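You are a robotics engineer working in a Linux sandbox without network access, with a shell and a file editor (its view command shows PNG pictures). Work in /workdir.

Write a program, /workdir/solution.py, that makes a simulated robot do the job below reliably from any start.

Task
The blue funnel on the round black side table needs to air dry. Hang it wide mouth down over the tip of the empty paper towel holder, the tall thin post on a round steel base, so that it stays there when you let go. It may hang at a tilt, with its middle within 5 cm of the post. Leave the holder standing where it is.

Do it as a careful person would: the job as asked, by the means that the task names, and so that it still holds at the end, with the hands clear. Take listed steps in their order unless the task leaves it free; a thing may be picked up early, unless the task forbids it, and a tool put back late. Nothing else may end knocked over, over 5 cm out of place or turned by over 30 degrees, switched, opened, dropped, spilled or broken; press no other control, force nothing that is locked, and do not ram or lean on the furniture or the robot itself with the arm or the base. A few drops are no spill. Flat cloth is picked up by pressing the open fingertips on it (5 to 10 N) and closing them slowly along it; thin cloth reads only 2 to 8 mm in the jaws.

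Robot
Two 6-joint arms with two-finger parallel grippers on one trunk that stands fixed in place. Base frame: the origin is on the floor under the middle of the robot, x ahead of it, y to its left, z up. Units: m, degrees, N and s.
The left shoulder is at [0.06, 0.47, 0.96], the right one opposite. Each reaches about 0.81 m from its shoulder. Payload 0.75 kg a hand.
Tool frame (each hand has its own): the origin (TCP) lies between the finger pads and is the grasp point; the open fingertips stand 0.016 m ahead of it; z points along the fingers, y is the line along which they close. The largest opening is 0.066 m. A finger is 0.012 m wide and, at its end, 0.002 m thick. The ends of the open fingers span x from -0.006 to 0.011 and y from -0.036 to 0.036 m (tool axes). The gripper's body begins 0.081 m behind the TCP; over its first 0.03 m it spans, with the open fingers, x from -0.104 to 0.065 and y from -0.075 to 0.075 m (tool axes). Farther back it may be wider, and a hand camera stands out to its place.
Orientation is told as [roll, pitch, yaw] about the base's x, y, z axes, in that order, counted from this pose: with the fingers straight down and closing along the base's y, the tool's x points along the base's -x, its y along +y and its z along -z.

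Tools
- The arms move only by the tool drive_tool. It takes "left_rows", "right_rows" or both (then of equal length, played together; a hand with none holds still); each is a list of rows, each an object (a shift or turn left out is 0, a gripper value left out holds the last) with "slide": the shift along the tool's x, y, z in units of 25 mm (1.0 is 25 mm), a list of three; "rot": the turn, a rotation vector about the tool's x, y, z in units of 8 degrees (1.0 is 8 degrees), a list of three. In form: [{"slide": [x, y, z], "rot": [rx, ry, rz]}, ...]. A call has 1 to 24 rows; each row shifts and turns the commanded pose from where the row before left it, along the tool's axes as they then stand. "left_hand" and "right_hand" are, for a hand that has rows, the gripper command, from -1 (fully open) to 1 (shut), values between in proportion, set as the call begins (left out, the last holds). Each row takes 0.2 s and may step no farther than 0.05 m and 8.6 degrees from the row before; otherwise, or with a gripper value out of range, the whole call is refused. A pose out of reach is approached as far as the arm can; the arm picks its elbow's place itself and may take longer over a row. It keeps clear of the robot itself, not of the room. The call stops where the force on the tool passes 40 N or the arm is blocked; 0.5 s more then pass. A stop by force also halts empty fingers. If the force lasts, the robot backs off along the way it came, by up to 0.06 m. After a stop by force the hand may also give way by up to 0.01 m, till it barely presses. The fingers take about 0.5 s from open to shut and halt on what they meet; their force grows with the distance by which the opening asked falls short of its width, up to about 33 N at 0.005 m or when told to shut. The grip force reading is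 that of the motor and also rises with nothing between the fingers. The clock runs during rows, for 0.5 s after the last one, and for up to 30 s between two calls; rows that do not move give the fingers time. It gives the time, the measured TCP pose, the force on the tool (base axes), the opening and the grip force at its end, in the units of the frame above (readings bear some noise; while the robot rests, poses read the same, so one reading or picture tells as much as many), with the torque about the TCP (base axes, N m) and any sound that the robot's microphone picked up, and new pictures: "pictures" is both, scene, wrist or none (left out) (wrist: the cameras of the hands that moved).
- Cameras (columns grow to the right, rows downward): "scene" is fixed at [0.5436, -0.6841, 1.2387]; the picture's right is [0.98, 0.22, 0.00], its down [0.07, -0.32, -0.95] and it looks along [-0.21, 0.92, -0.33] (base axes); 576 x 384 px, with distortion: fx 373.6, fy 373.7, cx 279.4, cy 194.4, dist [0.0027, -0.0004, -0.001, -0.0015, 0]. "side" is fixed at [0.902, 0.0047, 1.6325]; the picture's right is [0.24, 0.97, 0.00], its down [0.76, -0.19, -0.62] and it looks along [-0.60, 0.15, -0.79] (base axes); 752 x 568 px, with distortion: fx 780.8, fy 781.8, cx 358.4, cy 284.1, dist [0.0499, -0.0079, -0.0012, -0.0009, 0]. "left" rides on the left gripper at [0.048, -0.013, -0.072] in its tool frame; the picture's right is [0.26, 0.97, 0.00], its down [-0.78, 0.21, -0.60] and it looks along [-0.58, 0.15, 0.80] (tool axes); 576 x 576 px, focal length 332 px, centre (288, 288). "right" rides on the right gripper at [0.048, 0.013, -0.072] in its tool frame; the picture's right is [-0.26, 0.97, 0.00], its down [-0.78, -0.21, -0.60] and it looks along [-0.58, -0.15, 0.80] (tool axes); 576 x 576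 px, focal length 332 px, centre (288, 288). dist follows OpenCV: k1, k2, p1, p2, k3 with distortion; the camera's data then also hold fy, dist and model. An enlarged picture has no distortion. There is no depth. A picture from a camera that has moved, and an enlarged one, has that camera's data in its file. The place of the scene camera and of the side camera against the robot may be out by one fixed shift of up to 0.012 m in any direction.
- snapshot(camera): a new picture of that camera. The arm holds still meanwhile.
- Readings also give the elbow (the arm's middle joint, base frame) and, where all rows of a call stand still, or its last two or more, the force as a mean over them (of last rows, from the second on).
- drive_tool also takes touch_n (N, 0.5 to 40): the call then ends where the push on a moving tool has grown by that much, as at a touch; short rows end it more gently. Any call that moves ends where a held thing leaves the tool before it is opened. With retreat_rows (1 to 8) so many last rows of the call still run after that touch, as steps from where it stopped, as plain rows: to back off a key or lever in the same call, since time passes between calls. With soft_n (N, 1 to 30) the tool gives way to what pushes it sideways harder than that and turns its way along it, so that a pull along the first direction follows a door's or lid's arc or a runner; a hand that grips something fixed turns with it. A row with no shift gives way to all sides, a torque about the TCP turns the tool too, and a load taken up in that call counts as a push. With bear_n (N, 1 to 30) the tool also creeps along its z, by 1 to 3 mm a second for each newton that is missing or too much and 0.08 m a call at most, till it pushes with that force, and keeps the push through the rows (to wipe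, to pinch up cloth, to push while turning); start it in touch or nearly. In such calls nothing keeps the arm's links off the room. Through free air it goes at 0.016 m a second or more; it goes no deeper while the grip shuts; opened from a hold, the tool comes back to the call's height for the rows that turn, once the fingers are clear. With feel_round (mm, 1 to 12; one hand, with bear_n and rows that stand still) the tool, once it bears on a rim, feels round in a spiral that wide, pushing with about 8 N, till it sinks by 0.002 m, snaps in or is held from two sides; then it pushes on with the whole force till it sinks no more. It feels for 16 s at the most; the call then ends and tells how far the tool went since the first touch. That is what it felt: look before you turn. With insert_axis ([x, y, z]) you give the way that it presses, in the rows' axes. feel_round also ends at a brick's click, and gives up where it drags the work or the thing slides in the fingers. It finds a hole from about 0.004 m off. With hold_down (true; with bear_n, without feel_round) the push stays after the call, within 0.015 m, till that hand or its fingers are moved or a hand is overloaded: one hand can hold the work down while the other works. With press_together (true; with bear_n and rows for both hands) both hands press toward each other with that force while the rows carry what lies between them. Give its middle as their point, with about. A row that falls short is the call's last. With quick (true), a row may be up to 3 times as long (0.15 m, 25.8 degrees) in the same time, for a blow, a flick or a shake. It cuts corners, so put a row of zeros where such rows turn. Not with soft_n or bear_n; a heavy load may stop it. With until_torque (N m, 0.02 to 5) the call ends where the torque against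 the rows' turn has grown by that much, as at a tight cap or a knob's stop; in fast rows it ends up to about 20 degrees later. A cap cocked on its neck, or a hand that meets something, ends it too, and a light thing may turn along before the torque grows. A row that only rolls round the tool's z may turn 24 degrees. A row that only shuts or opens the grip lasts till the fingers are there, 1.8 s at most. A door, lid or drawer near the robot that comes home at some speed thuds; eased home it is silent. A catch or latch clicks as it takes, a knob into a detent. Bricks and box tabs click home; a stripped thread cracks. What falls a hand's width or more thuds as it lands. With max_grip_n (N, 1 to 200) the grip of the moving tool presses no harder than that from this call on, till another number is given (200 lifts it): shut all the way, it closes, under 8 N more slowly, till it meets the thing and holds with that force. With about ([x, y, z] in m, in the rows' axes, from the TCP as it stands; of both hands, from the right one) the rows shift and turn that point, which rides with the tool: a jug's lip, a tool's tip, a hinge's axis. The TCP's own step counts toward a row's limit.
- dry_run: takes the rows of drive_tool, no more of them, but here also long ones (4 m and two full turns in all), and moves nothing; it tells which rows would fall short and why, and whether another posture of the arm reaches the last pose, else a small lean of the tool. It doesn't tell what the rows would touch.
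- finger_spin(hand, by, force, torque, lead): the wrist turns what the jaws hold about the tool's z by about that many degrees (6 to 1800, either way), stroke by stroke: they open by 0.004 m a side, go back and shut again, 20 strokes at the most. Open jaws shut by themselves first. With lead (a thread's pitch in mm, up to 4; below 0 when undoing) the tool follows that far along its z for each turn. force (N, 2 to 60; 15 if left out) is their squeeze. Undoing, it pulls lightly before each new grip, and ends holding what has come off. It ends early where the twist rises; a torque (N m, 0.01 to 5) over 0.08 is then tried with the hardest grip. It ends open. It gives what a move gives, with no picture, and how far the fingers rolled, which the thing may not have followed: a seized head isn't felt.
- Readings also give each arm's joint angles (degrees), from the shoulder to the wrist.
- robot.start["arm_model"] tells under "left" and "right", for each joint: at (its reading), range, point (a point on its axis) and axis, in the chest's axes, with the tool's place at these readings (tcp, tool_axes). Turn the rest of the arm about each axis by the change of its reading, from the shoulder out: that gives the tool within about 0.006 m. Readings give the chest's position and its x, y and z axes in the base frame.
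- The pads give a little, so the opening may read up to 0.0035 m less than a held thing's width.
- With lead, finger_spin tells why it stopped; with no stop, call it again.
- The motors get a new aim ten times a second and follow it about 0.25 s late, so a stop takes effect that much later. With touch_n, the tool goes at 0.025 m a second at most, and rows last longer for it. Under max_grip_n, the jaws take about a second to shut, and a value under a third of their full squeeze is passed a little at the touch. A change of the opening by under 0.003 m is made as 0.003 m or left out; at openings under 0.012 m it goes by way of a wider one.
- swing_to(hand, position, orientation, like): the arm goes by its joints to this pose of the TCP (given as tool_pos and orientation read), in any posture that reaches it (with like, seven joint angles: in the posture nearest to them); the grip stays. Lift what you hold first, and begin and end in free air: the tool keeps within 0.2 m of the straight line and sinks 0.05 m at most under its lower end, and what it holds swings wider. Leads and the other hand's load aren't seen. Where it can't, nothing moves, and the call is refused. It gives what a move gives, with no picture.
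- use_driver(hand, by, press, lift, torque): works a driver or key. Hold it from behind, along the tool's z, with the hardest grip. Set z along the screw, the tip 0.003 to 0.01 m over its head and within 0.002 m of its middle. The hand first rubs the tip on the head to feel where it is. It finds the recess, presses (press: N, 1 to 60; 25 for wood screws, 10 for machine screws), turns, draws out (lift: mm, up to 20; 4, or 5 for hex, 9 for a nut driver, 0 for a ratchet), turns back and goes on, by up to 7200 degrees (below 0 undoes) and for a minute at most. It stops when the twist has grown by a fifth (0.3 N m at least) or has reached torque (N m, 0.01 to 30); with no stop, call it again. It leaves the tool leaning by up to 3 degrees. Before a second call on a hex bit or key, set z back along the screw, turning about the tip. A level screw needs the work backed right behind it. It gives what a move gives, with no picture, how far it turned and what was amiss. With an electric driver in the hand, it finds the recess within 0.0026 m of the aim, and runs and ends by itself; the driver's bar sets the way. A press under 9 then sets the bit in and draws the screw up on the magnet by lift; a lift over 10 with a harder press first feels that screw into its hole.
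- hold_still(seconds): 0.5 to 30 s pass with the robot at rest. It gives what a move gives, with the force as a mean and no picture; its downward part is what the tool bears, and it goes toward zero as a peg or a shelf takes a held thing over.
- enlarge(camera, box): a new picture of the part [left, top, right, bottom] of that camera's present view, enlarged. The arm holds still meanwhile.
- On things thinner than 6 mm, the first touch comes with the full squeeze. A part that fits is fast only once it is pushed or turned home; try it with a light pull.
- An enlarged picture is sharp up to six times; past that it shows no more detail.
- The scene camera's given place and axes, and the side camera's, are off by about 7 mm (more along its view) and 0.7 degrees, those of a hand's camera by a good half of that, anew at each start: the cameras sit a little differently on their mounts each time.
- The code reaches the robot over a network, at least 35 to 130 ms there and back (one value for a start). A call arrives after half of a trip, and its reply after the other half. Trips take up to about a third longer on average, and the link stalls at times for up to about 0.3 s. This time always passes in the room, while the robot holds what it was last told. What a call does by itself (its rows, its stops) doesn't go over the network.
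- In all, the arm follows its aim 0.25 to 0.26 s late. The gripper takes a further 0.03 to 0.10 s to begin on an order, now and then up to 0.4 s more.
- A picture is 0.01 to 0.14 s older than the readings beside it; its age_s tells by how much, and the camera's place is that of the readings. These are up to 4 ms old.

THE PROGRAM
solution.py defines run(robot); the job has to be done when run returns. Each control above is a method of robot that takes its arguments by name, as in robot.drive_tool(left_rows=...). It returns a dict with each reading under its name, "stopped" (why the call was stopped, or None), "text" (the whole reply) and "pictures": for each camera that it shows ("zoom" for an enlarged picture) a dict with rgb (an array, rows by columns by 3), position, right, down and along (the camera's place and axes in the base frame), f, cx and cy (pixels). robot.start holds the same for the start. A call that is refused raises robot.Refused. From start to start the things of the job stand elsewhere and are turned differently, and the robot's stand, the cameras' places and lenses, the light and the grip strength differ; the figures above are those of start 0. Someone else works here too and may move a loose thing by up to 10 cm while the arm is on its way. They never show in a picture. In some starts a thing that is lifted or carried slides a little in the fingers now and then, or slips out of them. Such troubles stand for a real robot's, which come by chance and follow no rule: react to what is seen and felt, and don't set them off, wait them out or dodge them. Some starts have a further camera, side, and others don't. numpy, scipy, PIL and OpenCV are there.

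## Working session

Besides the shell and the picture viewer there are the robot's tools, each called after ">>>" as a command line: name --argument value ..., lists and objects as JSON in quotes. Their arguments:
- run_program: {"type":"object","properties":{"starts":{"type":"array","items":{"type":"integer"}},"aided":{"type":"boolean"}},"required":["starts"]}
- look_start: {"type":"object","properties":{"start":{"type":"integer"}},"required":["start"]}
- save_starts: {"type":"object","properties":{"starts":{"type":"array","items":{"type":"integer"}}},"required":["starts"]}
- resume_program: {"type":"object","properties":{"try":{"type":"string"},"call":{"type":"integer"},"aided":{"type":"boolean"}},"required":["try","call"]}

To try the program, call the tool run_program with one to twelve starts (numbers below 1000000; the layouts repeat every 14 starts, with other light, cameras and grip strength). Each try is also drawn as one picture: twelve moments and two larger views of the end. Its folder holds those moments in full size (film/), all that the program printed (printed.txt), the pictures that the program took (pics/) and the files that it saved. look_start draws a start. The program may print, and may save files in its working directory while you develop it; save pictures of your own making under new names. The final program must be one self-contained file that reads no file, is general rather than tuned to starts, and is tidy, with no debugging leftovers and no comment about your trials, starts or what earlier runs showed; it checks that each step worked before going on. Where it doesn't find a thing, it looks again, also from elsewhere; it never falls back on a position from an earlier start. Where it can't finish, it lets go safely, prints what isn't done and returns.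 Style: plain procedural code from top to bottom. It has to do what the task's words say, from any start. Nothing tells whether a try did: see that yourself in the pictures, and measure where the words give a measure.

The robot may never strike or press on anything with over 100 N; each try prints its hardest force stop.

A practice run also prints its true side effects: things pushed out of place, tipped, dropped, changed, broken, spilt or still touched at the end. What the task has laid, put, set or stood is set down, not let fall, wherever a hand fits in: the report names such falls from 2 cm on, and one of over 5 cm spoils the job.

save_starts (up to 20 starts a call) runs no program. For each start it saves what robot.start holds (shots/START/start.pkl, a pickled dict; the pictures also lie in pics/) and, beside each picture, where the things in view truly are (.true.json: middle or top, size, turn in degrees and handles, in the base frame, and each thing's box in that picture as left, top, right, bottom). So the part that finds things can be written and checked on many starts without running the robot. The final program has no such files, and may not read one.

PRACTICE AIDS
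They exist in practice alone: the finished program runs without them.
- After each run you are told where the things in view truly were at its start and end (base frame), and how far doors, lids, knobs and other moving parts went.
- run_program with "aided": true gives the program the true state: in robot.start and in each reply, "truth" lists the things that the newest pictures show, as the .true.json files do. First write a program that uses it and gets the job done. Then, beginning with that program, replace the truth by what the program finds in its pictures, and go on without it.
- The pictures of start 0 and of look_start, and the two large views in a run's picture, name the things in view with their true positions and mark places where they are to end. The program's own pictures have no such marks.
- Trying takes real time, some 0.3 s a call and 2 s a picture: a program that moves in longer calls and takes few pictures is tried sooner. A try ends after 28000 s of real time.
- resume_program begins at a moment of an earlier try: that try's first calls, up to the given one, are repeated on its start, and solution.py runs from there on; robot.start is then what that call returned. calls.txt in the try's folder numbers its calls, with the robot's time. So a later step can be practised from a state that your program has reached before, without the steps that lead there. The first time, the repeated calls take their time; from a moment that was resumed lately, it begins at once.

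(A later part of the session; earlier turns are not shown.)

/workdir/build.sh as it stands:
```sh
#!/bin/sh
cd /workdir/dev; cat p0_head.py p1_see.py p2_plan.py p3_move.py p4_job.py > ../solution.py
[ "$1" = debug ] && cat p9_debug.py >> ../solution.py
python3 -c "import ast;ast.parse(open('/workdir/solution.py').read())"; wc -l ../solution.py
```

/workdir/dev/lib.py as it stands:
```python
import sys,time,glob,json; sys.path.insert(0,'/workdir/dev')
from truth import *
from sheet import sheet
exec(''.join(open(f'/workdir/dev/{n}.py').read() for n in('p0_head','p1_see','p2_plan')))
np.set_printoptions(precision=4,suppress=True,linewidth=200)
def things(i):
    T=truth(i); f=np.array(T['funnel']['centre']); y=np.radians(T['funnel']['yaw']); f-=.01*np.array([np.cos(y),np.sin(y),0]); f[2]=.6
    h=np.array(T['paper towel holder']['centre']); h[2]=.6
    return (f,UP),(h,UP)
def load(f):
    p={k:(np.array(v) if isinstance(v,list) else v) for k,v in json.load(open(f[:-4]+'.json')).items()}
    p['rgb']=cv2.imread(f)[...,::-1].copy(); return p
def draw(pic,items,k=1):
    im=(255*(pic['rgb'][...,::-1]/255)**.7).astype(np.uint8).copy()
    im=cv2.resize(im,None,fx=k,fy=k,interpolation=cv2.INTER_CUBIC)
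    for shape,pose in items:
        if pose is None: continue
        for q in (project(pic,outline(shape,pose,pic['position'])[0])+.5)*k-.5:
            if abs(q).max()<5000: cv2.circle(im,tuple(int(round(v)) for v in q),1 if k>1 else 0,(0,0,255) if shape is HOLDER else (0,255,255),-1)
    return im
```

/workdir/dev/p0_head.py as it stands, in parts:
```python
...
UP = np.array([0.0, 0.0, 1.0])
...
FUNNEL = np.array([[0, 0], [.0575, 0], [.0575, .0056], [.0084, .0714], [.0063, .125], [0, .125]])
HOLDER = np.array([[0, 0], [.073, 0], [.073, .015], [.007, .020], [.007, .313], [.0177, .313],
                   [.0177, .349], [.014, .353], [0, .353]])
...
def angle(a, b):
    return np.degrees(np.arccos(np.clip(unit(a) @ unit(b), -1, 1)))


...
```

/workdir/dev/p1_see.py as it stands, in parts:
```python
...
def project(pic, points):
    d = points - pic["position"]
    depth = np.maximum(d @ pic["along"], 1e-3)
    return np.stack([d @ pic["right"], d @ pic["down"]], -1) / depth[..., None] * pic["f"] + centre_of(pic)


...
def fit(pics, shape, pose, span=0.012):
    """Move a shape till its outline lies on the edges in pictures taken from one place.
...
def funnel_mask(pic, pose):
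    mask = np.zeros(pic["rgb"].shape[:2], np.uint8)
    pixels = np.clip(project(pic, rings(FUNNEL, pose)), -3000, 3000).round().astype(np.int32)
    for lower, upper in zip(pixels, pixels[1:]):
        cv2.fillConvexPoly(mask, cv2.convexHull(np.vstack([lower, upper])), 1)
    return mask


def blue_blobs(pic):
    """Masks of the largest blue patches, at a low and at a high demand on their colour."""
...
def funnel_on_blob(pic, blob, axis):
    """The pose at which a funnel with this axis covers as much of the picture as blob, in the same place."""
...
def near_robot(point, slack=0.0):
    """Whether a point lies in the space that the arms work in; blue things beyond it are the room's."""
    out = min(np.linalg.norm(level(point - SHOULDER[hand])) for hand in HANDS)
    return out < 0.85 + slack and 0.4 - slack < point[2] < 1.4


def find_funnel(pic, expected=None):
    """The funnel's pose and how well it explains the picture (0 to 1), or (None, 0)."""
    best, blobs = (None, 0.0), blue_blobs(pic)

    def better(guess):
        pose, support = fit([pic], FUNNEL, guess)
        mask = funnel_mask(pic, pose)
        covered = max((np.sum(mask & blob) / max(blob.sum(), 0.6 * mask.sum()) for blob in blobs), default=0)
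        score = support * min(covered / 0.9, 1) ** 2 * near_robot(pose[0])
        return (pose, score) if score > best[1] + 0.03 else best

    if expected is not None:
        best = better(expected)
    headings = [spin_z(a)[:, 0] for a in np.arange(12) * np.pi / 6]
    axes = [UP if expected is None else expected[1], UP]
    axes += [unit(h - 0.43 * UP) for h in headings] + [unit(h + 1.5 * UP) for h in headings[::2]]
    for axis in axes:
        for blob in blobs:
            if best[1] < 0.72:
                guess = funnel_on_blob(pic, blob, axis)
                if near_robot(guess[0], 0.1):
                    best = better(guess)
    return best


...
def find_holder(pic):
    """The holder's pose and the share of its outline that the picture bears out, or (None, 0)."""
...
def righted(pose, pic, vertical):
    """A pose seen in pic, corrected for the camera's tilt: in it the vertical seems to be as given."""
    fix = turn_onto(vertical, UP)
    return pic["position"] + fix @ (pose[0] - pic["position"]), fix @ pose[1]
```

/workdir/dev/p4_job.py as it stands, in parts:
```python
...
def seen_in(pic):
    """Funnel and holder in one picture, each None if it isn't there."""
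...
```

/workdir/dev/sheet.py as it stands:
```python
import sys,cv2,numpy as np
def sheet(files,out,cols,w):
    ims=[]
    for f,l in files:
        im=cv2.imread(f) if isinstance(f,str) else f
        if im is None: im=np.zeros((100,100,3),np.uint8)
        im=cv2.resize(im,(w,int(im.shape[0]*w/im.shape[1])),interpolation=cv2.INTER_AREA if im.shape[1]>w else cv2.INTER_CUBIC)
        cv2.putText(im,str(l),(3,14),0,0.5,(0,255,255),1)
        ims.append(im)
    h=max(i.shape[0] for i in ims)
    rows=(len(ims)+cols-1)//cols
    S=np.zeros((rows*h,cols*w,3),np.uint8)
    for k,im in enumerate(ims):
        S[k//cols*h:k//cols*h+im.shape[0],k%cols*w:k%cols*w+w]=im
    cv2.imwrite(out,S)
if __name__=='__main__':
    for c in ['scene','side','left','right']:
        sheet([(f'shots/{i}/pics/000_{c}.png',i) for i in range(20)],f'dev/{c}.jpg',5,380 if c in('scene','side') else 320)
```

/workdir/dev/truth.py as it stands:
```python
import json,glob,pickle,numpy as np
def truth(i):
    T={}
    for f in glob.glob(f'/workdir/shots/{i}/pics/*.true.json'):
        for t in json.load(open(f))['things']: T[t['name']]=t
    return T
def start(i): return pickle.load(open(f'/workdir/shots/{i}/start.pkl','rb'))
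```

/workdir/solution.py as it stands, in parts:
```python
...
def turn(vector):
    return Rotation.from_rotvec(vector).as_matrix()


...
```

>>> run_program --starts '[1003,2718,31415,40961,57721,66260,141421,299792,602214,777013,861803,987654]'

```text
start 1003: the program ran to its end; ended at 60 s after 57 calls; force stops 0; side effects: none; picture: runs/019_start1003/film.png
truly, at the start (base frame, m): funnel middle [0.559, -0.21, 0.662], turned 32.0 degrees; paper towel holder middle [0.546, 0.003, 0.776], turned 8.0 degrees
truly, at the end (base frame, m): funnel middle [0.553, 0.011, 0.956], turned 47.0 degrees; paper towel holder middle [0.546, 0.003, 0.776], turned 8.0 degrees
Done: the funnel hangs on the post.

start 2718: the program ran to its end; ended at 64 s after 54 calls; force stops 0; side effects: none; picture: runs/019_start2718/film.png
truly, at the start (base frame, m): funnel middle [0.309, 0.195, 0.662], turned -143.0 degrees; paper towel holder middle [0.55, 0.071, 0.776], turned 59.0 degrees
truly, at the end (base frame, m): funnel middle [0.549, 0.06, 0.955], turned -91.0 degrees; paper towel holder middle [0.55, 0.071, 0.776], turned 59.0 degrees
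Done: the funnel hangs on the post.

start 31415: the program ran to its end; ended at 73 s after 63 calls; force stops 0; side effects: none; picture: runs/019_start31415/film.png
truly, at the start (base frame, m): funnel middle [0.599, -0.24, 0.662], turned 73.0 degrees; paper towel holder middle [0.425, 0.024, 0.776], turned 102.0 degrees
truly, at the end (base frame, m): funnel middle [0.422, 0.033, 0.956], turned 106.0 degrees; paper towel holder middle [0.425, 0.024, 0.776], turned 102.0 degrees
Trouble: neither hand can take the funnel and reach the post with it.
Done: the funnel hangs on the post.

start 40961: the program ran to its end; ended at 63 s after 56 calls; force stops 0; side effects: none; picture: runs/019_start40961/film.png
truly, at the start (base frame, m): funnel middle [0.614, -0.152, 0.662], turned 48.0 degrees; paper towel holder middle [0.532, 0.082, 0.776], turned 146.0 degrees
truly, at the end (base frame, m): funnel middle [0.535, 0.091, 0.956], turned 68.0 degrees; paper towel holder middle [0.532, 0.082, 0.776], turned 145.0 degrees
Done: the funnel hangs on the post.

start 57721: the program ran to its end; ended at 71 s after 64 calls; force stops 0; side effects: none; picture: runs/019_start57721/film.png
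truly, at the start (base frame, m): funnel middle [0.599, -0.24, 0.662], turned 73.0 degrees; paper towel holder middle [0.425, 0.024, 0.776], turned 102.0 degrees
truly, at the end (base frame, m): funnel middle [0.423, 0.034, 0.956], turned 107.0 degrees; paper towel holder middle [0.425, 0.024, 0.776], turned 102.0 degrees
Trouble: neither hand can take the funnel and reach the post with it.
Done: the funnel hangs on the post.

start 66260: the program ran to its end; ended at 77 s after 68 calls; force stops 0; side effects: none; picture: runs/019_start66260/film.png
truly, at the start (base frame, m): funnel middle [0.618, -0.214, 0.662], turned 168.0 degrees; paper towel holder middle [0.461, 0.1, 0.776], turned -156.0 degrees
truly, at the end (base frame, m): funnel middle [0.45, 0.098, 0.955], turned -155.0 degrees; paper towel holder middle [0.461, 0.1, 0.776], turned -156.0 degrees
Trouble: the funnel isn't where it was.
Done: the funnel hangs on the post.

start 141421: the program ran to its end; ended at 66 s after 56 calls; force stops 0; side effects: none; picture: runs/019_start141421/film.png
truly, at the start (base frame, m): funnel middle [0.311, 0.21, 0.662], turned 93.0 degrees; paper towel holder middle [0.487, -0.056, 0.776], turned -151.0 degrees
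truly, at the end (base frame, m): funnel middle [0.48, -0.048, 0.956], turned 132.0 degrees; paper towel holder middle [0.487, -0.056, 0.776], turned -151.0 degrees
Done: the funnel hangs on the post.

start 299792: the program ran to its end; ended at 56 s after 50 calls; force stops 0; side effects: none; picture: runs/019_start299792/film.png
truly, at the start (base frame, m): funnel middle [0.437, 0.215, 0.662], turned 180.0 degrees; paper towel holder middle [0.565, -0.006, 0.776], turned -46.0 degrees
truly, at the end (base frame, m): funnel middle [0.554, -0.005, 0.955], turned 169.0 degrees; paper towel holder middle [0.565, -0.006, 0.776], turned -46.0 degrees
Done: the funnel hangs on the post.

start 602214: the program ran to its end; ended at 63 s after 56 calls; force stops 0; side effects: none; picture: runs/019_start602214/film.png
truly, at the start (base frame, m): funnel middle [0.398, 0.186, 0.662], turned 112.0 degrees; paper towel holder middle [0.565, 0.012, 0.776], turned 38.0 degrees
truly, at the end (base frame, m): funnel middle [0.559, 0.02, 0.956], turned 123.0 degrees; paper towel holder middle [0.565, 0.012, 0.776], turned 38.0 degrees
Done: the funnel hangs on the post.

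start 777013: the program ran to its end; ended at 61 s after 58 calls; force stops 0; side effects: none; picture: runs/019_start777013/film.png
truly, at the start (base frame, m): funnel middle [0.599, -0.24, 0.662], turned 73.0 degrees; paper towel holder middle [0.425, 0.024, 0.776], turned 102.0 degrees
truly, at the end (base frame, m): funnel middle [0.423, 0.033, 0.956], turned 103.0 degrees; paper towel holder middle [0.425, 0.024, 0.776], turned 102.0 degrees
Done: the funnel hangs on the post.

start 861803: the program ran to its end; ended at 55 s after 54 calls; force stops 0; side effects: none; picture: runs/019_start861803/film.png
truly, at the start (base frame, m): funnel middle [0.368, 0.067, 0.662], turned 132.0 degrees; paper towel holder middle [0.599, -0.026, 0.776], turned 88.0 degrees
truly, at the end (base frame, m): funnel middle [0.595, -0.017, 0.956], turned 110.0 degrees; paper towel holder middle [0.599, -0.026, 0.776], turned 88.0 degrees
Done: the funnel hangs on the post.

start 987654: the program ran to its end; ended at 60 s after 52 calls; force stops 0; side effects: none; picture: runs/019_start987654/film.png
truly, at the start (base frame, m): funnel middle [0.437, 0.215, 0.662], turned 180.0 degrees; paper towel holder middle [0.565, -0.006, 0.776], turned -46.0 degrees
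truly, at the end (base frame, m): funnel middle [0.554, -0.007, 0.955], turned -175.0 degrees; paper towel holder middle [0.565, -0.006, 0.776], turned -46.0 degrees
Done: the funnel hangs on the post.
```

>>> run_program --starts '[87,88,89,90,91,92,93,94,95,96,97,98]'

```text
start 87: the program ran to its end; ended at 67 s after 56 calls; force stops 0; side effects: none; picture: runs/020_start87/film.png
truly, at the start (base frame, m): funnel middle [0.263, 0.192, 0.662], turned 33.0 degrees; paper towel holder middle [0.487, 0.152, 0.776], turned -156.0 degrees
truly, at the end (base frame, m): funnel middle [0.479, 0.16, 0.955], turned 137.0 degrees; paper towel holder middle [0.487, 0.152, 0.776], turned -156.0 degrees
Done: the funnel hangs on the post.

start 88: the program ran to its end; ended at 77 s after 64 calls; force stops 0; side effects: none; picture: runs/020_start88/film.png
truly, at the start (base frame, m): funnel middle [0.398, 0.186, 0.662], turned 112.0 degrees; paper towel holder middle [0.565, 0.012, 0.776], turned 38.0 degrees
truly, at the end (base frame, m): funnel middle [0.564, 0.022, 0.956], turned 96.0 degrees; paper towel holder middle [0.565, 0.012, 0.776], turned 38.0 degrees
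Trouble: the funnel isn't where the hand can take it as planned.
Done: the funnel hangs on the post.

start 89: the program ran to its end; ended at 67 s after 57 calls; force stops 0; side effects: none; picture: runs/020_start89/film.png
truly, at the start (base frame, m): funnel middle [0.368, 0.067, 0.662], turned 132.0 degrees; paper towel holder middle [0.599, -0.026, 0.776], turned 88.0 degrees
truly, at the end (base frame, m): funnel middle [0.589, -0.02, 0.955], turned 155.0 degrees; paper towel holder middle [0.599, -0.026, 0.776], turned 88.0 degrees
Done: the funnel hangs on the post.

start 90: the program ran to its end; ended at 88 s after 68 calls; force stops 0; side effects: none; picture: runs/020_start90/film.png
truly, at the start (base frame, m): funnel middle [0.41, -0.19, 0.662], turned 1.0 degrees; paper towel holder middle [0.338, 0.002, 0.776], turned 149.0 degrees
truly, at the end (base frame, m): funnel middle [0.349, 0.001, 0.955], turned -5.0 degrees; paper towel holder middle [0.338, 0.002, 0.776], turned 149.0 degrees
Trouble: the funnel isn't where it was.
Done: the funnel hangs on the post.

start 91: the program ran to its end; ended at 66 s after 59 calls; force stops 0; side effects: none; picture: runs/020_start91/film.png
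truly, at the start (base frame, m): funnel middle [0.311, 0.21, 0.662], turned 93.0 degrees; paper towel holder middle [0.487, -0.056, 0.776], turned -151.0 degrees
truly, at the end (base frame, m): funnel middle [0.48, -0.049, 0.956], turned 133.0 degrees; paper towel holder middle [0.487, -0.056, 0.776], turned -151.0 degrees
Done: the funnel hangs on the post.

start 92: the program ran to its end; ended at 72 s after 61 calls; force stops 0; side effects: none; picture: runs/020_start92/film.png
truly, at the start (base frame, m): funnel middle [0.364, 0.073, 0.662], turned -148.0 degrees; paper towel holder middle [0.699, 0.1, 0.776], turned -161.0 degrees
truly, at the end (base frame, m): funnel middle [0.694, 0.092, 0.956], turned -111.0 degrees; paper towel holder middle [0.699, 0.1, 0.776], turned -161.0 degrees
Done: the funnel hangs on the post.

start 93: the program ran to its end; ended at 57 s after 53 calls; force stops 0; side effects: none; picture: runs/020_start93/film.png
truly, at the start (base frame, m): funnel middle [0.559, -0.21, 0.662], turned 31.0 degrees; paper towel holder middle [0.546, 0.003, 0.776], turned 8.0 degrees
truly, at the end (base frame, m): funnel middle [0.553, 0.01, 0.956], turned 47.0 degrees; paper towel holder middle [0.546, 0.003, 0.776], turned 8.0 degrees
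Done: the funnel hangs on the post.

start 94: the program ran to its end; ended at 55 s after 51 calls; force stops 0; side effects: none; picture: runs/020_start94/film.png
truly, at the start (base frame, m): funnel middle [0.437, 0.215, 0.662], turned 180.0 degrees; paper towel holder middle [0.565, -0.006, 0.776], turned -46.0 degrees
truly, at the end (base frame, m): funnel middle [0.554, -0.003, 0.955], turned 168.0 degrees; paper towel holder middle [0.565, -0.006, 0.776], turned -46.0 degrees
Done: the funnel hangs on the post.

start 95: the program ran to its end; ended at 110 s after 92 calls; force stops 0; side effects: none; picture: runs/020_start95/film.png
truly, at the start (base frame, m): funnel middle [0.614, -0.152, 0.662], turned 48.0 degrees; paper towel holder middle [0.532, 0.082, 0.776], turned 146.0 degrees
truly, at the end (base frame, m): funnel middle [0.53, 0.091, 0.956], turned 88.0 degrees; paper towel holder middle [0.532, 0.082, 0.776], turned 146.0 degrees
Trouble: the funnel slipped out of the fingers.
Trouble: the funnel isn't where the hand can take it as planned.
Done: the funnel hangs on the post.

start 96: the program ran to its end; ended at 71 s after 61 calls; force stops 0; side effects: none; picture: runs/020_start96/film.png
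truly, at the start (base frame, m): funnel middle [0.618, -0.214, 0.662], turned 168.0 degrees; paper towel holder middle [0.461, 0.1, 0.776], turned -156.0 degrees
truly, at the end (base frame, m): funnel middle [0.451, 0.098, 0.956], turned -177.0 degrees; paper towel holder middle [0.461, 0.1, 0.776], turned -156.0 degrees
Trouble: the funnel isn't where the hand can take it as planned.
Done: the funnel hangs on the post.

start 97: the program ran to its end; ended at 78 s after 68 calls; force stops 0; side effects: none; picture: runs/020_start97/film.png
truly, at the start (base frame, m): funnel middle [0.599, -0.24, 0.662], turned 73.0 degrees; paper towel holder middle [0.425, 0.024, 0.776], turned 102.0 degrees
truly, at the end (base frame, m): funnel middle [0.422, 0.034, 0.956], turned 106.0 degrees; paper towel holder middle [0.425, 0.024, 0.776], turned 102.0 degrees
Trouble: the funnel isn't where it was.
Done: the funnel hangs on the post.

start 98: the program ran to its end; ended at 54 s after 52 calls; force stops 0; side effects: none; picture: runs/020_start98/film.png
truly, at the start (base frame, m): funnel middle [0.357, -0.023, 0.662], turned -159.0 degrees; paper towel holder middle [0.625, 0.167, 0.776], turned -107.0 degrees
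truly, at the end (base frame, m): funnel middle [0.617, 0.161, 0.956], turned -135.0 degrees; paper towel holder middle [0.625, 0.167, 0.776], turned -107.0 degrees
Done: the funnel hangs on the post.
```

```bash
cd /workdir/dev && export OMP_NUM_THREADS=1 && python3 - <<'EOF'
from lib import *
exec(open('p3_move.py').read()+open('p4_job.py').read())
for r in ('019_start31415','019_start57721'):
    print(r); print(open(f'../runs/{r}/calls.txt').read().split('\n')[:24])
    for f in sorted(glob.glob(f'../runs/{r}/pics/*.png'))[:16]:
        if 'left' in f or 'right' in f:
            p=load(f); fu,s=find_funnel(p); h,hs=find_holder(p); a,b=seen_in(p)
            print(f[-14:],'cam',p['position'].round(2),'F',None if fu is None else (fu[0].round(3),round(angle(fu[1],UP),1),round(s,2)),'->',None if a is None else a[0].round(3),'H',None if b is None else b[0].round(3),round(hs,2))
EOF
```

```text
019_start31415
['1 3.6 s drive_tool', '2 3.7 s snapshot', '3 6.1 s drive_tool', '4 6.2 s snapshot', '5 8.3 s drive_tool', '6 8.4 s snapshot', '7 11.6 s drive_tool', '8 11.6 s snapshot', '9 12.3 s snapshot', '10 16.5 s drive_tool', '11 16.6 s snapshot', '12 16.8 s snapshot', '13 19.2 s drive_tool', '14 19.3 s snapshot', '15 20.6 s drive_tool', '16 21.4 s drive_tool', '17 21.4 s snapshot', '18 22.7 s drive_tool', '19 22.7 s snapshot', '20 23.8 s drive_tool', '21 23.9 s snapshot', '22 24.9 s drive_tool', '23 25.0 s snapshot', '24 26.4 s drive_tool']
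s/000_left.png cam [0.25 0.46 1.25] F None -> None H None 0.0
/000_right.png cam [ 0.23 -0.2   1.25] F (array([ 0.635, -0.311,  0.614]), np.float64(6.5), np.float64(1.0)) -> [ 0.635 -0.311  0.614] H None 0.49
s/002_left.png cam [0.2  0.31 1.22] F (array([ 0.716, -0.429,  0.432]), np.float64(96.7), np.float64(0.72)) -> [ 0.667 -0.444  0.416] H [0.419 0.014 0.601] 0.86
/005_right.png cam [ 0.29 -0.27  1.21] F (array([ 0.625, -0.312,  0.603]), np.float64(5.9), np.float64(0.98)) -> [ 0.625 -0.312  0.603] H None 0.64
s/007_left.png cam [0.22 0.33 1.22] F (array([ 0.682, -0.418,  0.462]), np.float64(113.3), np.float64(0.59)) -> None H [0.414 0.014 0.601] 0.86
/010_right.png cam [ 0.22 -0.33  1.22] F (array([ 0.63 , -0.31 ,  0.606]), np.float64(5.9), np.float64(0.98)) -> [ 0.606 -0.251  0.595] H [0.439 0.028 0.593] 0.91
s/011_left.png cam [0.22 0.33 1.22] F (array([ 0.676, -0.407,  0.474]), np.float64(91.2), np.float64(0.51)) -> None H [0.414 0.014 0.601] 0.88
/013_right.png cam [ 0.47 -0.28  0.84] F (array([ 0.598, -0.255,  0.593]), np.float64(4.7), np.float64(0.98)) -> [ 0.598 -0.255  0.593] H None 0.0
s/015_left.png cam [0.22 0.33 1.22] F (array([ 0.685, -0.424,  0.456]), np.float64(113.2), np.float64(0.59)) -> None H [0.412 0.016 0.6  ] 0.88
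/017_right.png cam [ 0.47 -0.29  0.74] F (array([ 0.591, -0.224,  0.592]), np.float64(3.2), np.float64(0.99)) -> [ 0.591 -0.224  0.592] H None 0.0
/020_right.png cam [ 0.46 -0.26  0.74] F (array([ 0.595, -0.223,  0.593]), np.float64(3.0), np.float64(0.85)) -> [ 0.595 -0.223  0.593] H None 0.0
/023_right.png cam [ 0.48 -0.25  0.72] F (array([ 0.594, -0.227,  0.594]), np.float64(4.1), np.float64(0.95)) -> [ 0.594 -0.227  0.594] H None 0.0
/025_right.png cam [ 0.5  -0.25  0.71] F (array([ 0.594, -0.229,  0.595]), np.float64(4.2), np.float64(0.96)) -> [ 0.594 -0.229  0.595] H None 0.0
/027_right.png cam [ 0.51 -0.25  0.7 ] F (array([ 0.589, -0.231,  0.596]), np.float64(5.9), np.float64(0.98)) -> [ 0.589 -0.231  0.596] H None 0.0
019_start57721
['1 4.0 s drive_tool', '2 4.0 s snapshot', '3 7.1 s drive_tool', '4 7.2 s snapshot', '5 7.8 s snapshot', '6 12.3 s drive_tool', '7 12.4 s snapshot', '8 14.1 s drive_tool', '9 14.2 s snapshot', '10 18.8 s drive_tool', '11 18.8 s snapshot', '12 19.7 s snapshot', '13 24.1 s drive_tool', '14 24.1 s snapshot', '15 24.2 s snapshot', '16 26.8 s drive_tool', '17 26.8 s snapshot', '18 27.9 s drive_tool', '19 28.6 s drive_tool', '20 28.7 s snapshot', '21 30.0 s drive_tool', '22 30.8 s drive_tool', '23 30.8 s snapshot', '24 31.8 s drive_tool']
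s/000_left.png cam [0.25 0.46 1.23] F None -> None H None 0.0
/000_right.png cam [ 0.25 -0.17  1.22] F (array([ 0.634, -0.304,  0.622]), np.float64(5.8), np.float64(0.98)) -> [ 0.634 -0.304  0.622] H None 0.65
s/002_left.png cam [0.2  0.31 1.22] F (array([ 0.619, -0.274,  0.608]), np.float64(3.8), np.float64(0.69)) -> None H [0.415 0.013 0.595] 0.89
/005_right.png cam [ 0.28 -0.28  1.22] F (array([ 0.627, -0.311,  0.608]), np.float64(6.1), np.float64(0.97)) -> [ 0.581 -0.296  0.583] H [ 0.417 -0.013  0.551] 0.7
s/006_left.png cam [0.2  0.31 1.22] F (array([ 0.619, -0.271,  0.609]), np.float64(4.0), np.float64(0.7)) -> [ 0.577 -0.277  0.587] H [0.415 0.015 0.596] 0.91
/009_right.png cam [ 0.47 -0.32  0.83] F (array([ 0.587, -0.26 ,  0.588]), np.float64(120.2), np.float64(0.85)) -> [ 0.587 -0.26   0.588] H None 0.0
s/011_left.png cam [0.22 0.33 1.22] F (array([ 0.685, -0.435,  0.458]), np.float64(87.7), np.float64(0.52)) -> None H [0.411 0.014 0.596] 0.9
/014_right.png cam [ 0.22 -0.32  1.21] F (array([ 0.631, -0.303,  0.611]), np.float64(5.7), np.float64(0.93)) -> [ 0.604 -0.249  0.597] H [0.436 0.027 0.593] 0.84
s/015_left.png cam [0.22 0.33 1.22] F (array([ 0.702, -0.47 ,  0.426]), np.float64(117.0), np.float64(0.53)) -> None H [0.41  0.015 0.596] 0.89
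/018_right.png cam [ 0.47 -0.28  0.85] F (array([ 0.601, -0.255,  0.592]), np.float64(4.6), np.float64(0.98)) -> [ 0.601 -0.255  0.592] H None 0.0
s/019_left.png cam [0.22 0.33 1.22] F (array([ 0.69 , -0.446,  0.45 ]), np.float64(114.1), np.float64(0.56)) -> None H [0.41  0.014 0.596] 0.91
/021_right.png cam [ 0.47 -0.29  0.74] F (array([ 0.594, -0.224,  0.592]), np.float64(3.0), np.float64(0.89)) -> [ 0.594 -0.224  0.592] H None 0.0
/024_right.png cam [ 0.46 -0.26  0.74] F (array([ 0.596, -0.224,  0.594]), np.float64(3.1), np.float64(0.85)) -> [ 0.596 -0.224  0.594] H None 0.0
/028_right.png cam [ 0.49 -0.25  0.72] F (array([ 0.598, -0.227,  0.594]), np.float64(3.1), np.float64(0.9)) -> [ 0.598 -0.227  0.594] H None 0.0
```

```bash
cd /workdir/dev && export OMP_NUM_THREADS=1 && python3 - <<'EOF'
from lib import *
ims=[]
for f in ('019_start31415/pics/002_left','019_start57721/pics/009_right','019_start57721/pics/011_left','019_start57721/pics/005_right'):
    p=load(f'../runs/{f}.png'); fu,s=find_funnel(p); h,hs=find_holder(p)
    im=draw(p,[(FUNNEL,fu),(HOLDER,h)]); 
    c=project(p,fu[0]+.04*fu[1]).astype(int); r=60 if 'left' in f or '005' in f else 150
    big=cv2.copyMakeBorder(im,r,r,r,r,cv2.BORDER_CONSTANT)[c[1]:c[1]+2*r,c[0]:c[0]+2*r]
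    ims.append(np.vstack([cv2.resize(im,(440,440),interpolation=cv2.INTER_AREA),cv2.resize(big,(440,440),interpolation=cv2.INTER_NEAREST)]))
cv2.imwrite('a.jpg',np.hstack(ims))
EOF
```

```text
(no output)
```

View /workdir/dev/a.jpg

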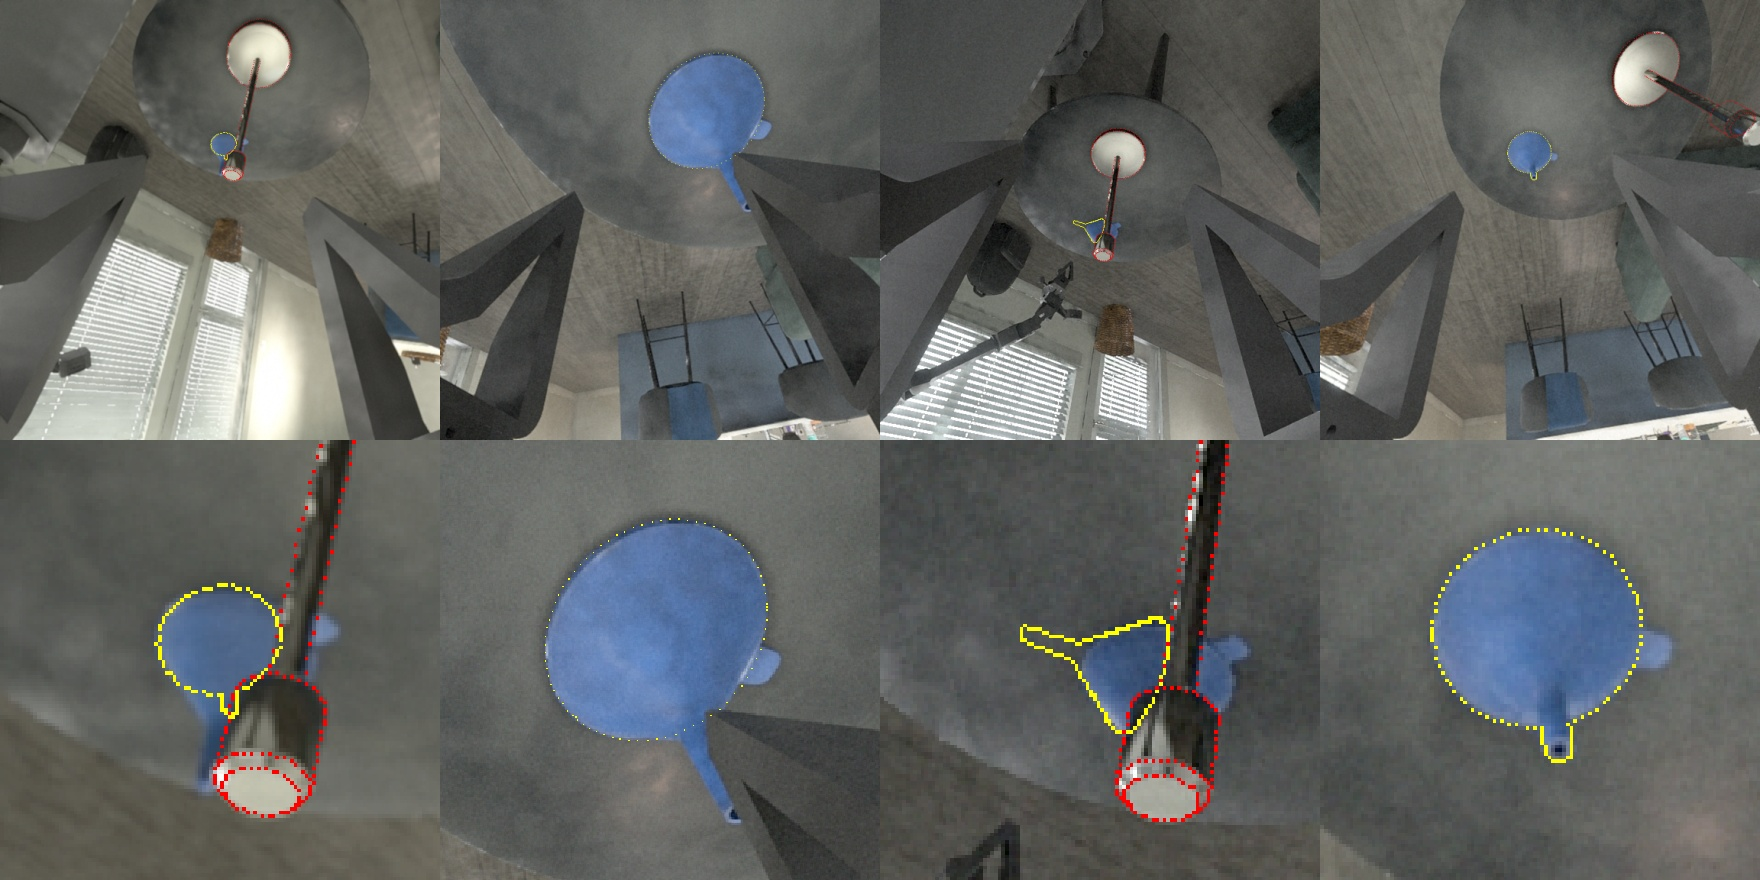

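```bash
cd /workdir/dev && export OMP_NUM_THREADS=1 && python3 - <<'EOF'
from lib import *
import lib
p=load('../runs/019_start57721/pics/009_right.png')
blobs=blue_blobs(p); print([int(b.sum()) for b in blobs])
for b in blobs:
    g=funnel_on_blob(p,b,UP); pose,s=fit([p],FUNNEL,g); m=funnel_mask(p,pose)
    print(g[0],pose[0],round(angle(pose[1],UP),1),s,np.sum(m&b)/b.sum(),near_robot(pose[0]))
t=time.time()
for e in ((np.array([.579,-.286,.573]),UP),(np.array([.581,-.296,.573]),UP),(np.array([.6,-.255,.59]),UP),None):
    t=time.time(); r=find_funnel(p,e); print(e,r[0][0],round(angle(r[0][1],UP),1),r[1],round(time.time()-t,2))
EOF
```

```text
[19062, 3276]
[ 0.5965 -0.2516  0.5822] [ 0.5962 -0.2534  0.5871] 1.2 0.5760348439216614 0.9625957402161368 True
[ 1.0623 -0.2237  0.7825] [ 1.0623 -0.2237  0.7825] 0.0 0.0 0.7567155067155067 False
(array([ 0.579, -0.286,  0.573]), array([0., 0., 1.])) [ 0.5871 -0.2597  0.5882] 120.2 0.8481012582778931 0.12
(array([ 0.581, -0.296,  0.573]), array([0., 0., 1.])) [ 0.5871 -0.2597  0.5882] 120.2 0.8481012582778931 0.11
(array([ 0.6  , -0.255,  0.59 ]), array([0., 0., 1.])) [ 0.5871 -0.2597  0.5882] 120.2 0.8481012582778931 0.12
None [ 0.5871 -0.2597  0.5882] 120.2 0.8481012582778931 0.09
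```

```bash
cd /workdir/dev && export OMP_NUM_THREADS=1 && python3 - <<'EOF'
from lib import *
p=load('../runs/019_start57721/pics/009_right.png')
b=blue_blobs(p)[0]
g=funnel_on_blob(p,b,UP); poses=[g]
for i in range(3):
    pose,s=fit([p],FUNNEL,poses[-1]); poses.append(pose); print(pose,round(angle(pose[1],UP),1),s)
ims=[draw(p,[(FUNNEL,q)],3)[150:950,750:1450] for q in poses[:3]]
cv2.imwrite('a.jpg',np.hstack(ims))
EOF
```

```text
(array([ 0.5962, -0.2534,  0.5871]), array([-0.0164, -0.0125,  0.9998])) 1.2 0.5760348439216614
(array([ 0.596 , -0.2535,  0.5873]), array([-0.0066, -0.0006,  1.    ])) 0.4 0.5883079171180725
(array([ 0.596 , -0.2536,  0.5874]), array([-0.0064, -0.0002,  1.    ])) 0.4 0.5883657932281494
```

View /workdir/dev/a.jpg

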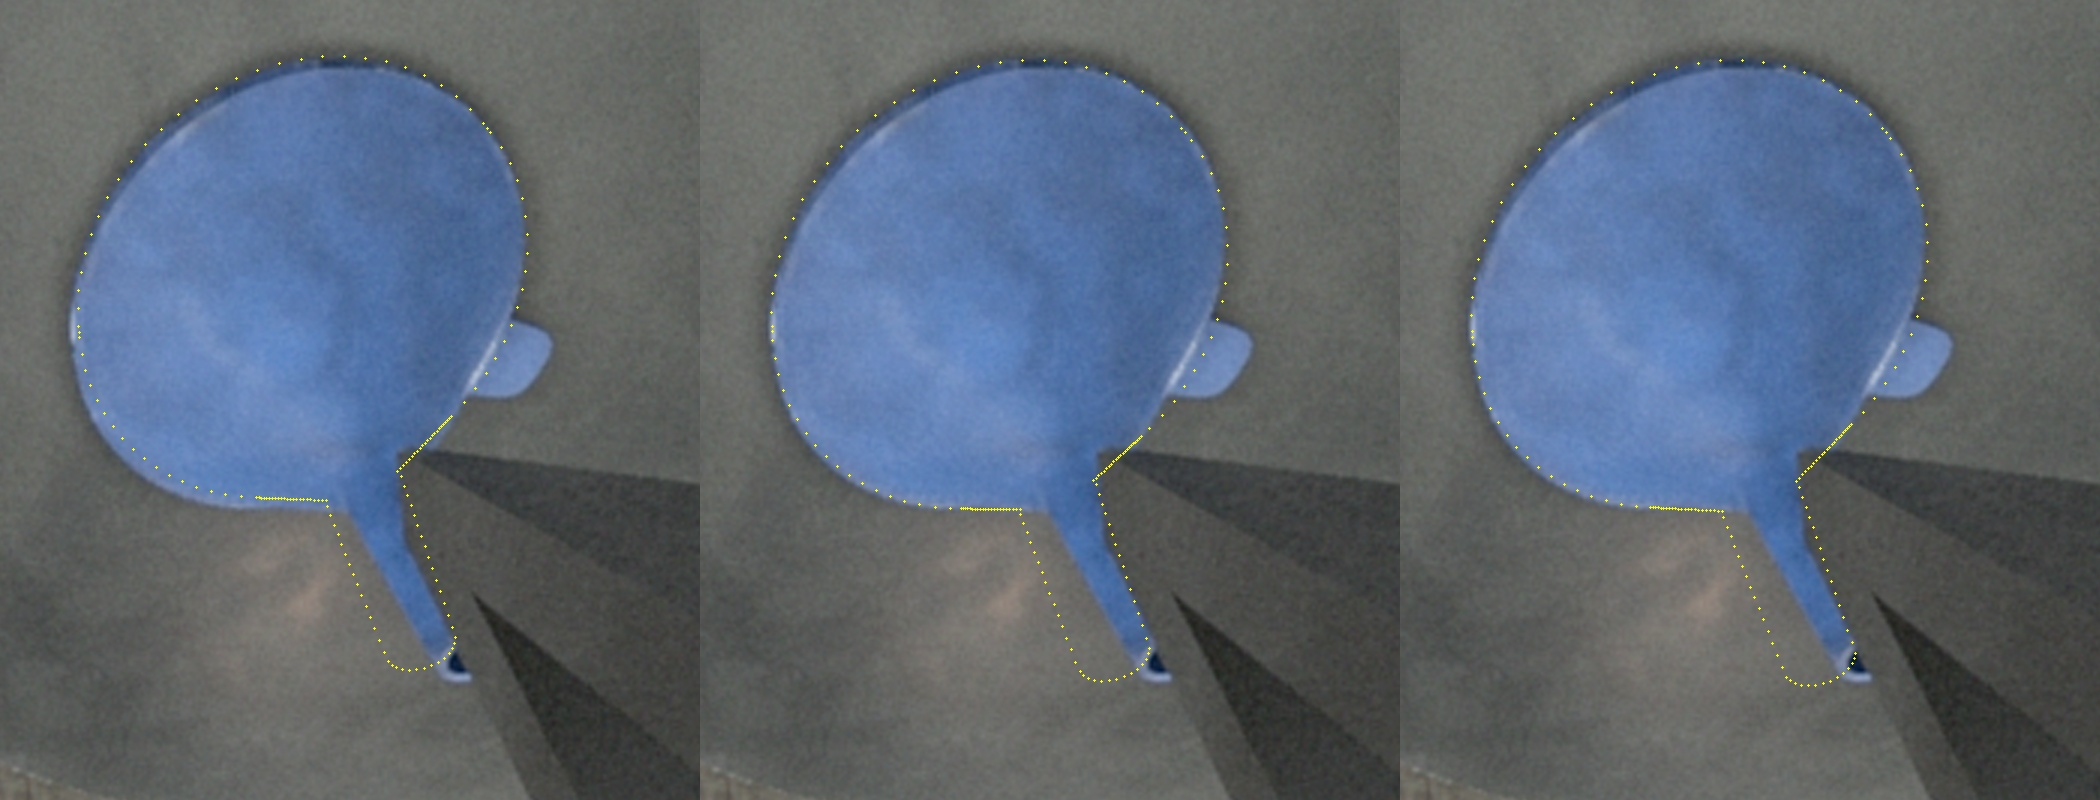

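```bash
cd /workdir && cp solution.py dev/final_v1.py && python3 - <<'EOF'
def edit(p,*pairs):
    s=open(p).read()
    for a,b in pairs:
        assert s.count(a)==1,a
        s=s.replace(a,b)
    open(p,'w').write(s)
edit('dev/p1_see.py',
('''    best, blobs = (None, 0.0), blue_blobs(pic)
''','''    best, blobs = (None, 0.0), blue_blobs(pic)
    likely = UP if expected is None else expected[1]
'''),
('''        return (pose, score) if score''','''        # Seen into its mouth, a funnel is a plain oval that fits too easily; a toppled one has to fit better.
        score *= 1 if angle(pose[1], likely) < 60 else 0.85
        return (pose, score) if score'''),
('''    axes = [UP if expected is None else expected[1], UP]
''','''    axes = [likely] + [turn(0.14 * h) @ likely for h in headings[::3]] + [UP]
'''))
EOF
./build.sh; cd dev; export OMP_NUM_THREADS=1; cat > t_cmp.py <<'EOF'
from lib import *
from multiprocessing import Pool
import pickle,re
old={}; exec(open('final_v1.py').read(),old)
def one(f):
    p=load(f); a=old['find_funnel'](p); b=find_funnel(p)
    n=int(re.search(r'start(\d+)',f)[1]); far=p['position'][2]>1.15
    h=find_holder(p) if far else (None,0)
    return f,a,b,far,(None if h[0] is None else (h[1],righted(h[0],p,h[0][1])[0]-things(n%14)[1][0]))
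if __name__=='__main__':
    fs=[f for r in ('011','012','018','019','020') for f in sorted(glob.glob(f'../runs/{r}_start*/pics/*.png')) if 'left' in f or 'right' in f]
    fs+=[f for r in ('013_start2','013_start8','016_start22','016_start20','016_start16','016_start18','016_start27') for f in sorted(glob.glob(f'../runs/{r}/pics/*.png')) if 'left' in f or 'right' in f]
    print(len(fs),flush=True)
    with Pool(2) as P: R=P.map(one,fs,8)
    pickle.dump(R,open('/tmp/cmp.pkl','wb'))
EOF
time python3 t_cmp.py
```

```text
1072 ../solution.py
1592
real	5m30.812s
user	10m34.342s
sys	0m15.537s
```

```bash
cd /workdir/dev; export OMP_NUM_THREADS=1; python3 - <<'EOF'
from lib import *
import pickle
R=pickle.load(open('/tmp/cmp.pkl','rb'))
d=lambda r:('none' if r[0] is None else f'{r[1]:.2f} {r[0][0].round(3)} {angle(r[0][1],UP):.0f}')
print('changed (either >=0.65):')
for f,a,b,far,h in R:
    if max(a[1],b[1])>=.65 and (a[0] is None or b[0] is None or np.linalg.norm(a[0][0]-b[0][0])>.006 or angle(a[0][1],b[0][1])>5): print(f[8:],'|',d(a),'|',d(b))
print('new: toppled with score>=0.65')
for f,a,b,far,h in R:
    if b[1]>=.65 and angle(b[0][1],UP)>25 and '013' not in f and '016' not in f: print(f[8:],d(b))
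print('true lying scores',sorted(round(b[1],2) for f,a,b,far,h in R if b[0] is not None and angle(b[0][1],UP)>80 and ('013' in f or '016' in f) and a[1]>.7))
H=[(h[0],np.linalg.norm(h[1]),f[8:],h[1].round(3)) for f,a,b,far,h in R if h]
print('holder errors by score')
for lo,hi in ((.6,.7),(.7,.75),(.75,.8),(.8,.85),(.85,1.01)):
    e=[x[1] for x in H if lo<=x[0]<hi]; print(lo,hi,len(e),np.percentile(e,[50,90,100]).round(3))
for x in sorted([x for x in H if x[0]>=.7],key=lambda x:-x[1])[:8]: print(x)
EOF
```

```text
changed (either >=0.65):
011_start52/pics/028_left.png | 0.48 [ 0.585 -0.02   1.032] 7 | 0.94 [ 0.554 -0.     1.03 ] 1
011_start53/pics/020_right.png | 0.55 [ 0.578 -0.176  0.61 ] 30 | 1.00 [ 0.596 -0.17   0.605] 3
011_start53/pics/029_right.png | 0.98 [0.506 0.068 1.038] 6 | 0.99 [0.512 0.075 1.039] 11
011_start54/pics/029_right.png | 0.52 [0.436 0.059 1.03 ] 21 | 1.00 [0.46  0.088 1.024] 3
011_start59/pics/050_left.png | 0.47 [0.468 0.155 1.017] 30 | 0.99 [0.467 0.158 1.016] 8
012_start63/pics/029_left.png | 0.99 [0.307 0.199 0.608] 39 | 1.00 [0.295 0.144 0.585] 5
012_start64/pics/047_left.png | 0.71 [0.329 0.094 0.611] 44 | 1.00 [0.326 0.041 0.584] 5
012_start66/pics/031_left.png | 0.59 [ 0.579 -0.03   1.03 ] 102 | 0.96 [0.557 0.002 1.014] 1
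012_start67/pics/027_right.png | 0.88 [ 0.615 -0.162  0.636] 42 | 1.00 [ 0.683 -0.139  0.607] 1
012_start67/pics/030_right.png | 0.87 [ 0.631 -0.162  0.625] 34 | 1.00 [ 0.68  -0.138  0.607] 0
012_start68/pics/053_left.png | 0.55 [0.472 0.073 0.929] 11 | 0.69 [0.463 0.083 0.929] 6
012_start68/pics/057_left.png | 0.52 [0.487 0.073 0.9  ] 9 | 0.74 [0.464 0.084 0.911] 6
012_start72/pics/014_right.png | 0.66 [0.245 0.233 0.614] 109 | 0.57 [0.244 0.224 0.628] 3
018_start75/pics/029_right.png | 0.71 [ 0.561 -0.043  1.02 ] 9 | 0.83 [ 0.589 -0.027  1.019] 12
018_start79/pics/029_right.png | 0.43 [0.57  0.031 1.038] 7 | 1.00 [0.535 0.009 1.031] 0
018_start80/pics/019_left.png | 0.65 [0.452 0.215 0.592] 5 | 1.00 [0.435 0.223 0.595] 6
018_start82/pics/018_right.png | 0.69 [ 0.626 -0.2    0.604] 3 | 1.00 [ 0.61  -0.204  0.606] 6
018_start82/pics/020_right.png | 0.46 [ 0.642 -0.197  0.602] 26 | 1.00 [ 0.614 -0.204  0.605] 3
018_start83/pics/013_left.png | 0.61 [ 0.651 -0.324  0.545] 8 | 0.66 [ 0.615 -0.264  0.606] 4
018_start86/pics/029_left.png | 0.35 [0.574 0.054 1.021] 20 | 0.81 [0.535 0.088 1.018] 2
019_start1003/pics/019_right.png | 0.61 [ 0.531 -0.224  0.599] 27 | 1.00 [ 0.548 -0.218  0.594] 8
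019_start2718/pics/032_left.png | 0.48 [0.487 0.118 1.036] 34 | 0.81 [0.516 0.097 1.026] 1
019_start299792/pics/019_left.png | 0.68 [0.452 0.211 0.59 ] 5 | 1.00 [0.436 0.219 0.594] 7
019_start299792/pics/021_left.png | 0.69 [0.434 0.219 0.594] 16 | 1.00 [0.435 0.218 0.594] 7
019_start31415/pics/002_left.png | 0.72 [ 0.716 -0.429  0.432] 97 | 0.73 [ 0.729 -0.446  0.416] 21
019_start40961/pics/030_right.png | 0.42 [0.554 0.107 1.035] 7 | 0.99 [0.522 0.082 1.028] 11
019_start57721/pics/009_right.png | 0.85 [ 0.587 -0.26   0.588] 120 | 0.76 [ 0.595 -0.254  0.588] 4
019_start602214/pics/036_left.png | 0.51 [ 0.606 -0.023  1.015] 7 | 0.99 [ 0.575 -0.001  1.015] 0
019_start777013/pics/016_right.png | 0.82 [ 0.518 -0.261  0.631] 50 | 1.00 [ 0.584 -0.226  0.593] 3
019_start987654/pics/011_right.png | 0.52 [0.442 0.405 0.474] 110 | 0.65 [0.387 0.262 0.629] 5
019_start987654/pics/020_left.png | 0.52 [0.452 0.217 0.596] 17 | 0.99 [0.453 0.215 0.595] 3
020_start88/pics/033_left.png | 0.55 [0.494 0.172 0.604] 25 | 1.00 [0.489 0.175 0.605] 5
020_start88/pics/044_left.png | 0.40 [ 0.623 -0.019  1.032] 8 | 0.99 [0.573 0.007 1.025] 0
020_start91/pics/024_left.png | 0.66 [0.289 0.194 0.61 ] 9 | 1.00 [0.29 0.19 0.61] 3
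020_start93/pics/018_right.png | 0.58 [ 0.584 -0.208  0.592] 2 | 1.00 [ 0.558 -0.219  0.596] 7
020_start93/pics/029_right.png | 0.46 [0.576 0.051 1.043] 103 | 1.00 [0.541 0.012 1.024] 1
020_start95/pics/074_right.png | 0.27 [0.572 0.113 1.04 ] 26 | 0.91 [0.521 0.081 1.025] 7
020_start96/pics/033_right.png | 0.59 [ 0.56  -0.122  0.604] 23 | 1.00 [ 0.568 -0.12   0.602] 5
020_start96/pics/035_right.png | 0.43 [ 0.583 -0.112  0.601] 27 | 1.00 [ 0.57  -0.12   0.601] 4
020_start96/pics/040_right.png | 0.42 [ 0.582 -0.096  0.655] 104 | 0.96 [ 0.565 -0.125  0.633] 4
020_start96/pics/044_right.png | 0.40 [0.488 0.129 1.035] 11 | 1.00 [0.45  0.095 1.029] 1
020_start97/pics/049_right.png | 0.62 [ 0.391 -0.014  1.032] 26 | 0.67 [ 0.403 -0.002  1.027] 19
016_start20/pics/006_left.png | 0.59 [ 0.406 -0.326  0.471] 115 | 0.69 [ 0.383 -0.217  0.591] 7
016_start20/pics/009_left.png | 0.55 [ 0.414 -0.372  0.42 ] 115 | 0.68 [ 0.386 -0.242  0.56 ] 3
016_start20/pics/134_right.png | 0.85 [ 0.304 -0.068  0.622] 139 | 0.95 [ 0.3   -0.062  0.62 ] 15
016_start16/pics/017_left.png | 0.56 [0.404 0.163 0.587] 1 | 0.77 [0.386 0.198 0.603] 2
016_start16/pics/025_right.png | 0.66 [0.315 0.264 0.567] 112 | 0.61 [0.304 0.218 0.622] 3
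new: toppled with score>=0.65
012_start73/pics/012_right.png 0.78 [0.281 0.228 0.644] 97
true lying scores [np.float64(0.6), np.float64(0.71), np.float64(0.78), np.float64(0.8), np.float64(0.8), np.float64(0.81), np.float64(0.81), np.float64(0.81), np.float64(0.81), np.float64(0.82), np.float64(0.82), np.float64(0.83), np.float64(0.84), np.float64(0.84), np.float64(0.85), np.float64(0.85), np.float64(0.85), np.float64(0.85), np.float64(0.85), np.float64(0.85), np.float64(0.85), np.float64(0.85), np.float64(0.85), np.float64(0.85), np.float64(0.85), np.float64(0.85), np.float64(0.85), np.float64(0.85), np.float64(0.85), np.float64(0.85)]
holder errors by score
0.6 0.7 13 [0.052 0.104 0.141]
0.7 0.75 3 [0.058 0.062 0.062]
0.75 0.8 28 [0.015 0.032 0.042]
0.8 0.85 90 [0.015 0.034 0.044]
0.85 1.01 275 [0.018 0.028 0.04 ]
(0.7025135159492493, np.float64(0.06239146581166002), '019_start57721/pics/005_right.png', array([-0.008, -0.037, -0.049]))
(0.7176922559738159, np.float64(0.058106319089004786), '019_start777013/pics/005_right.png', array([-0.017, -0.036, -0.042]))
(0.846234917640686, np.float64(0.043555345876031965), '012_start72/pics/005_right.png', array([-0.041,  0.015,  0.003]))
(0.7739565968513489, np.float64(0.04215506698681574), '013_start2/pics/005_right.png', array([-0.037,  0.019,  0.005]))
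(0.8446664810180664, np.float64(0.04115186188068994), '011_start58/pics/009_right.png', array([-0.04 ,  0.008, -0.001]))
(0.8837864995002747, np.float64(0.04007763357608799), '012_start72/pics/011_right.png', array([-0.039,  0.009,  0.003]))
(0.8688415884971619, np.float64(0.039762964072338654), '012_start72/pics/014_right.png', array([-0.038,  0.01 ,  0.003]))
(0.8486323356628418, np.float64(0.03970573359454196), '019_start2718/pics/005_right.png', array([-0.035,  0.017,  0.004]))
```

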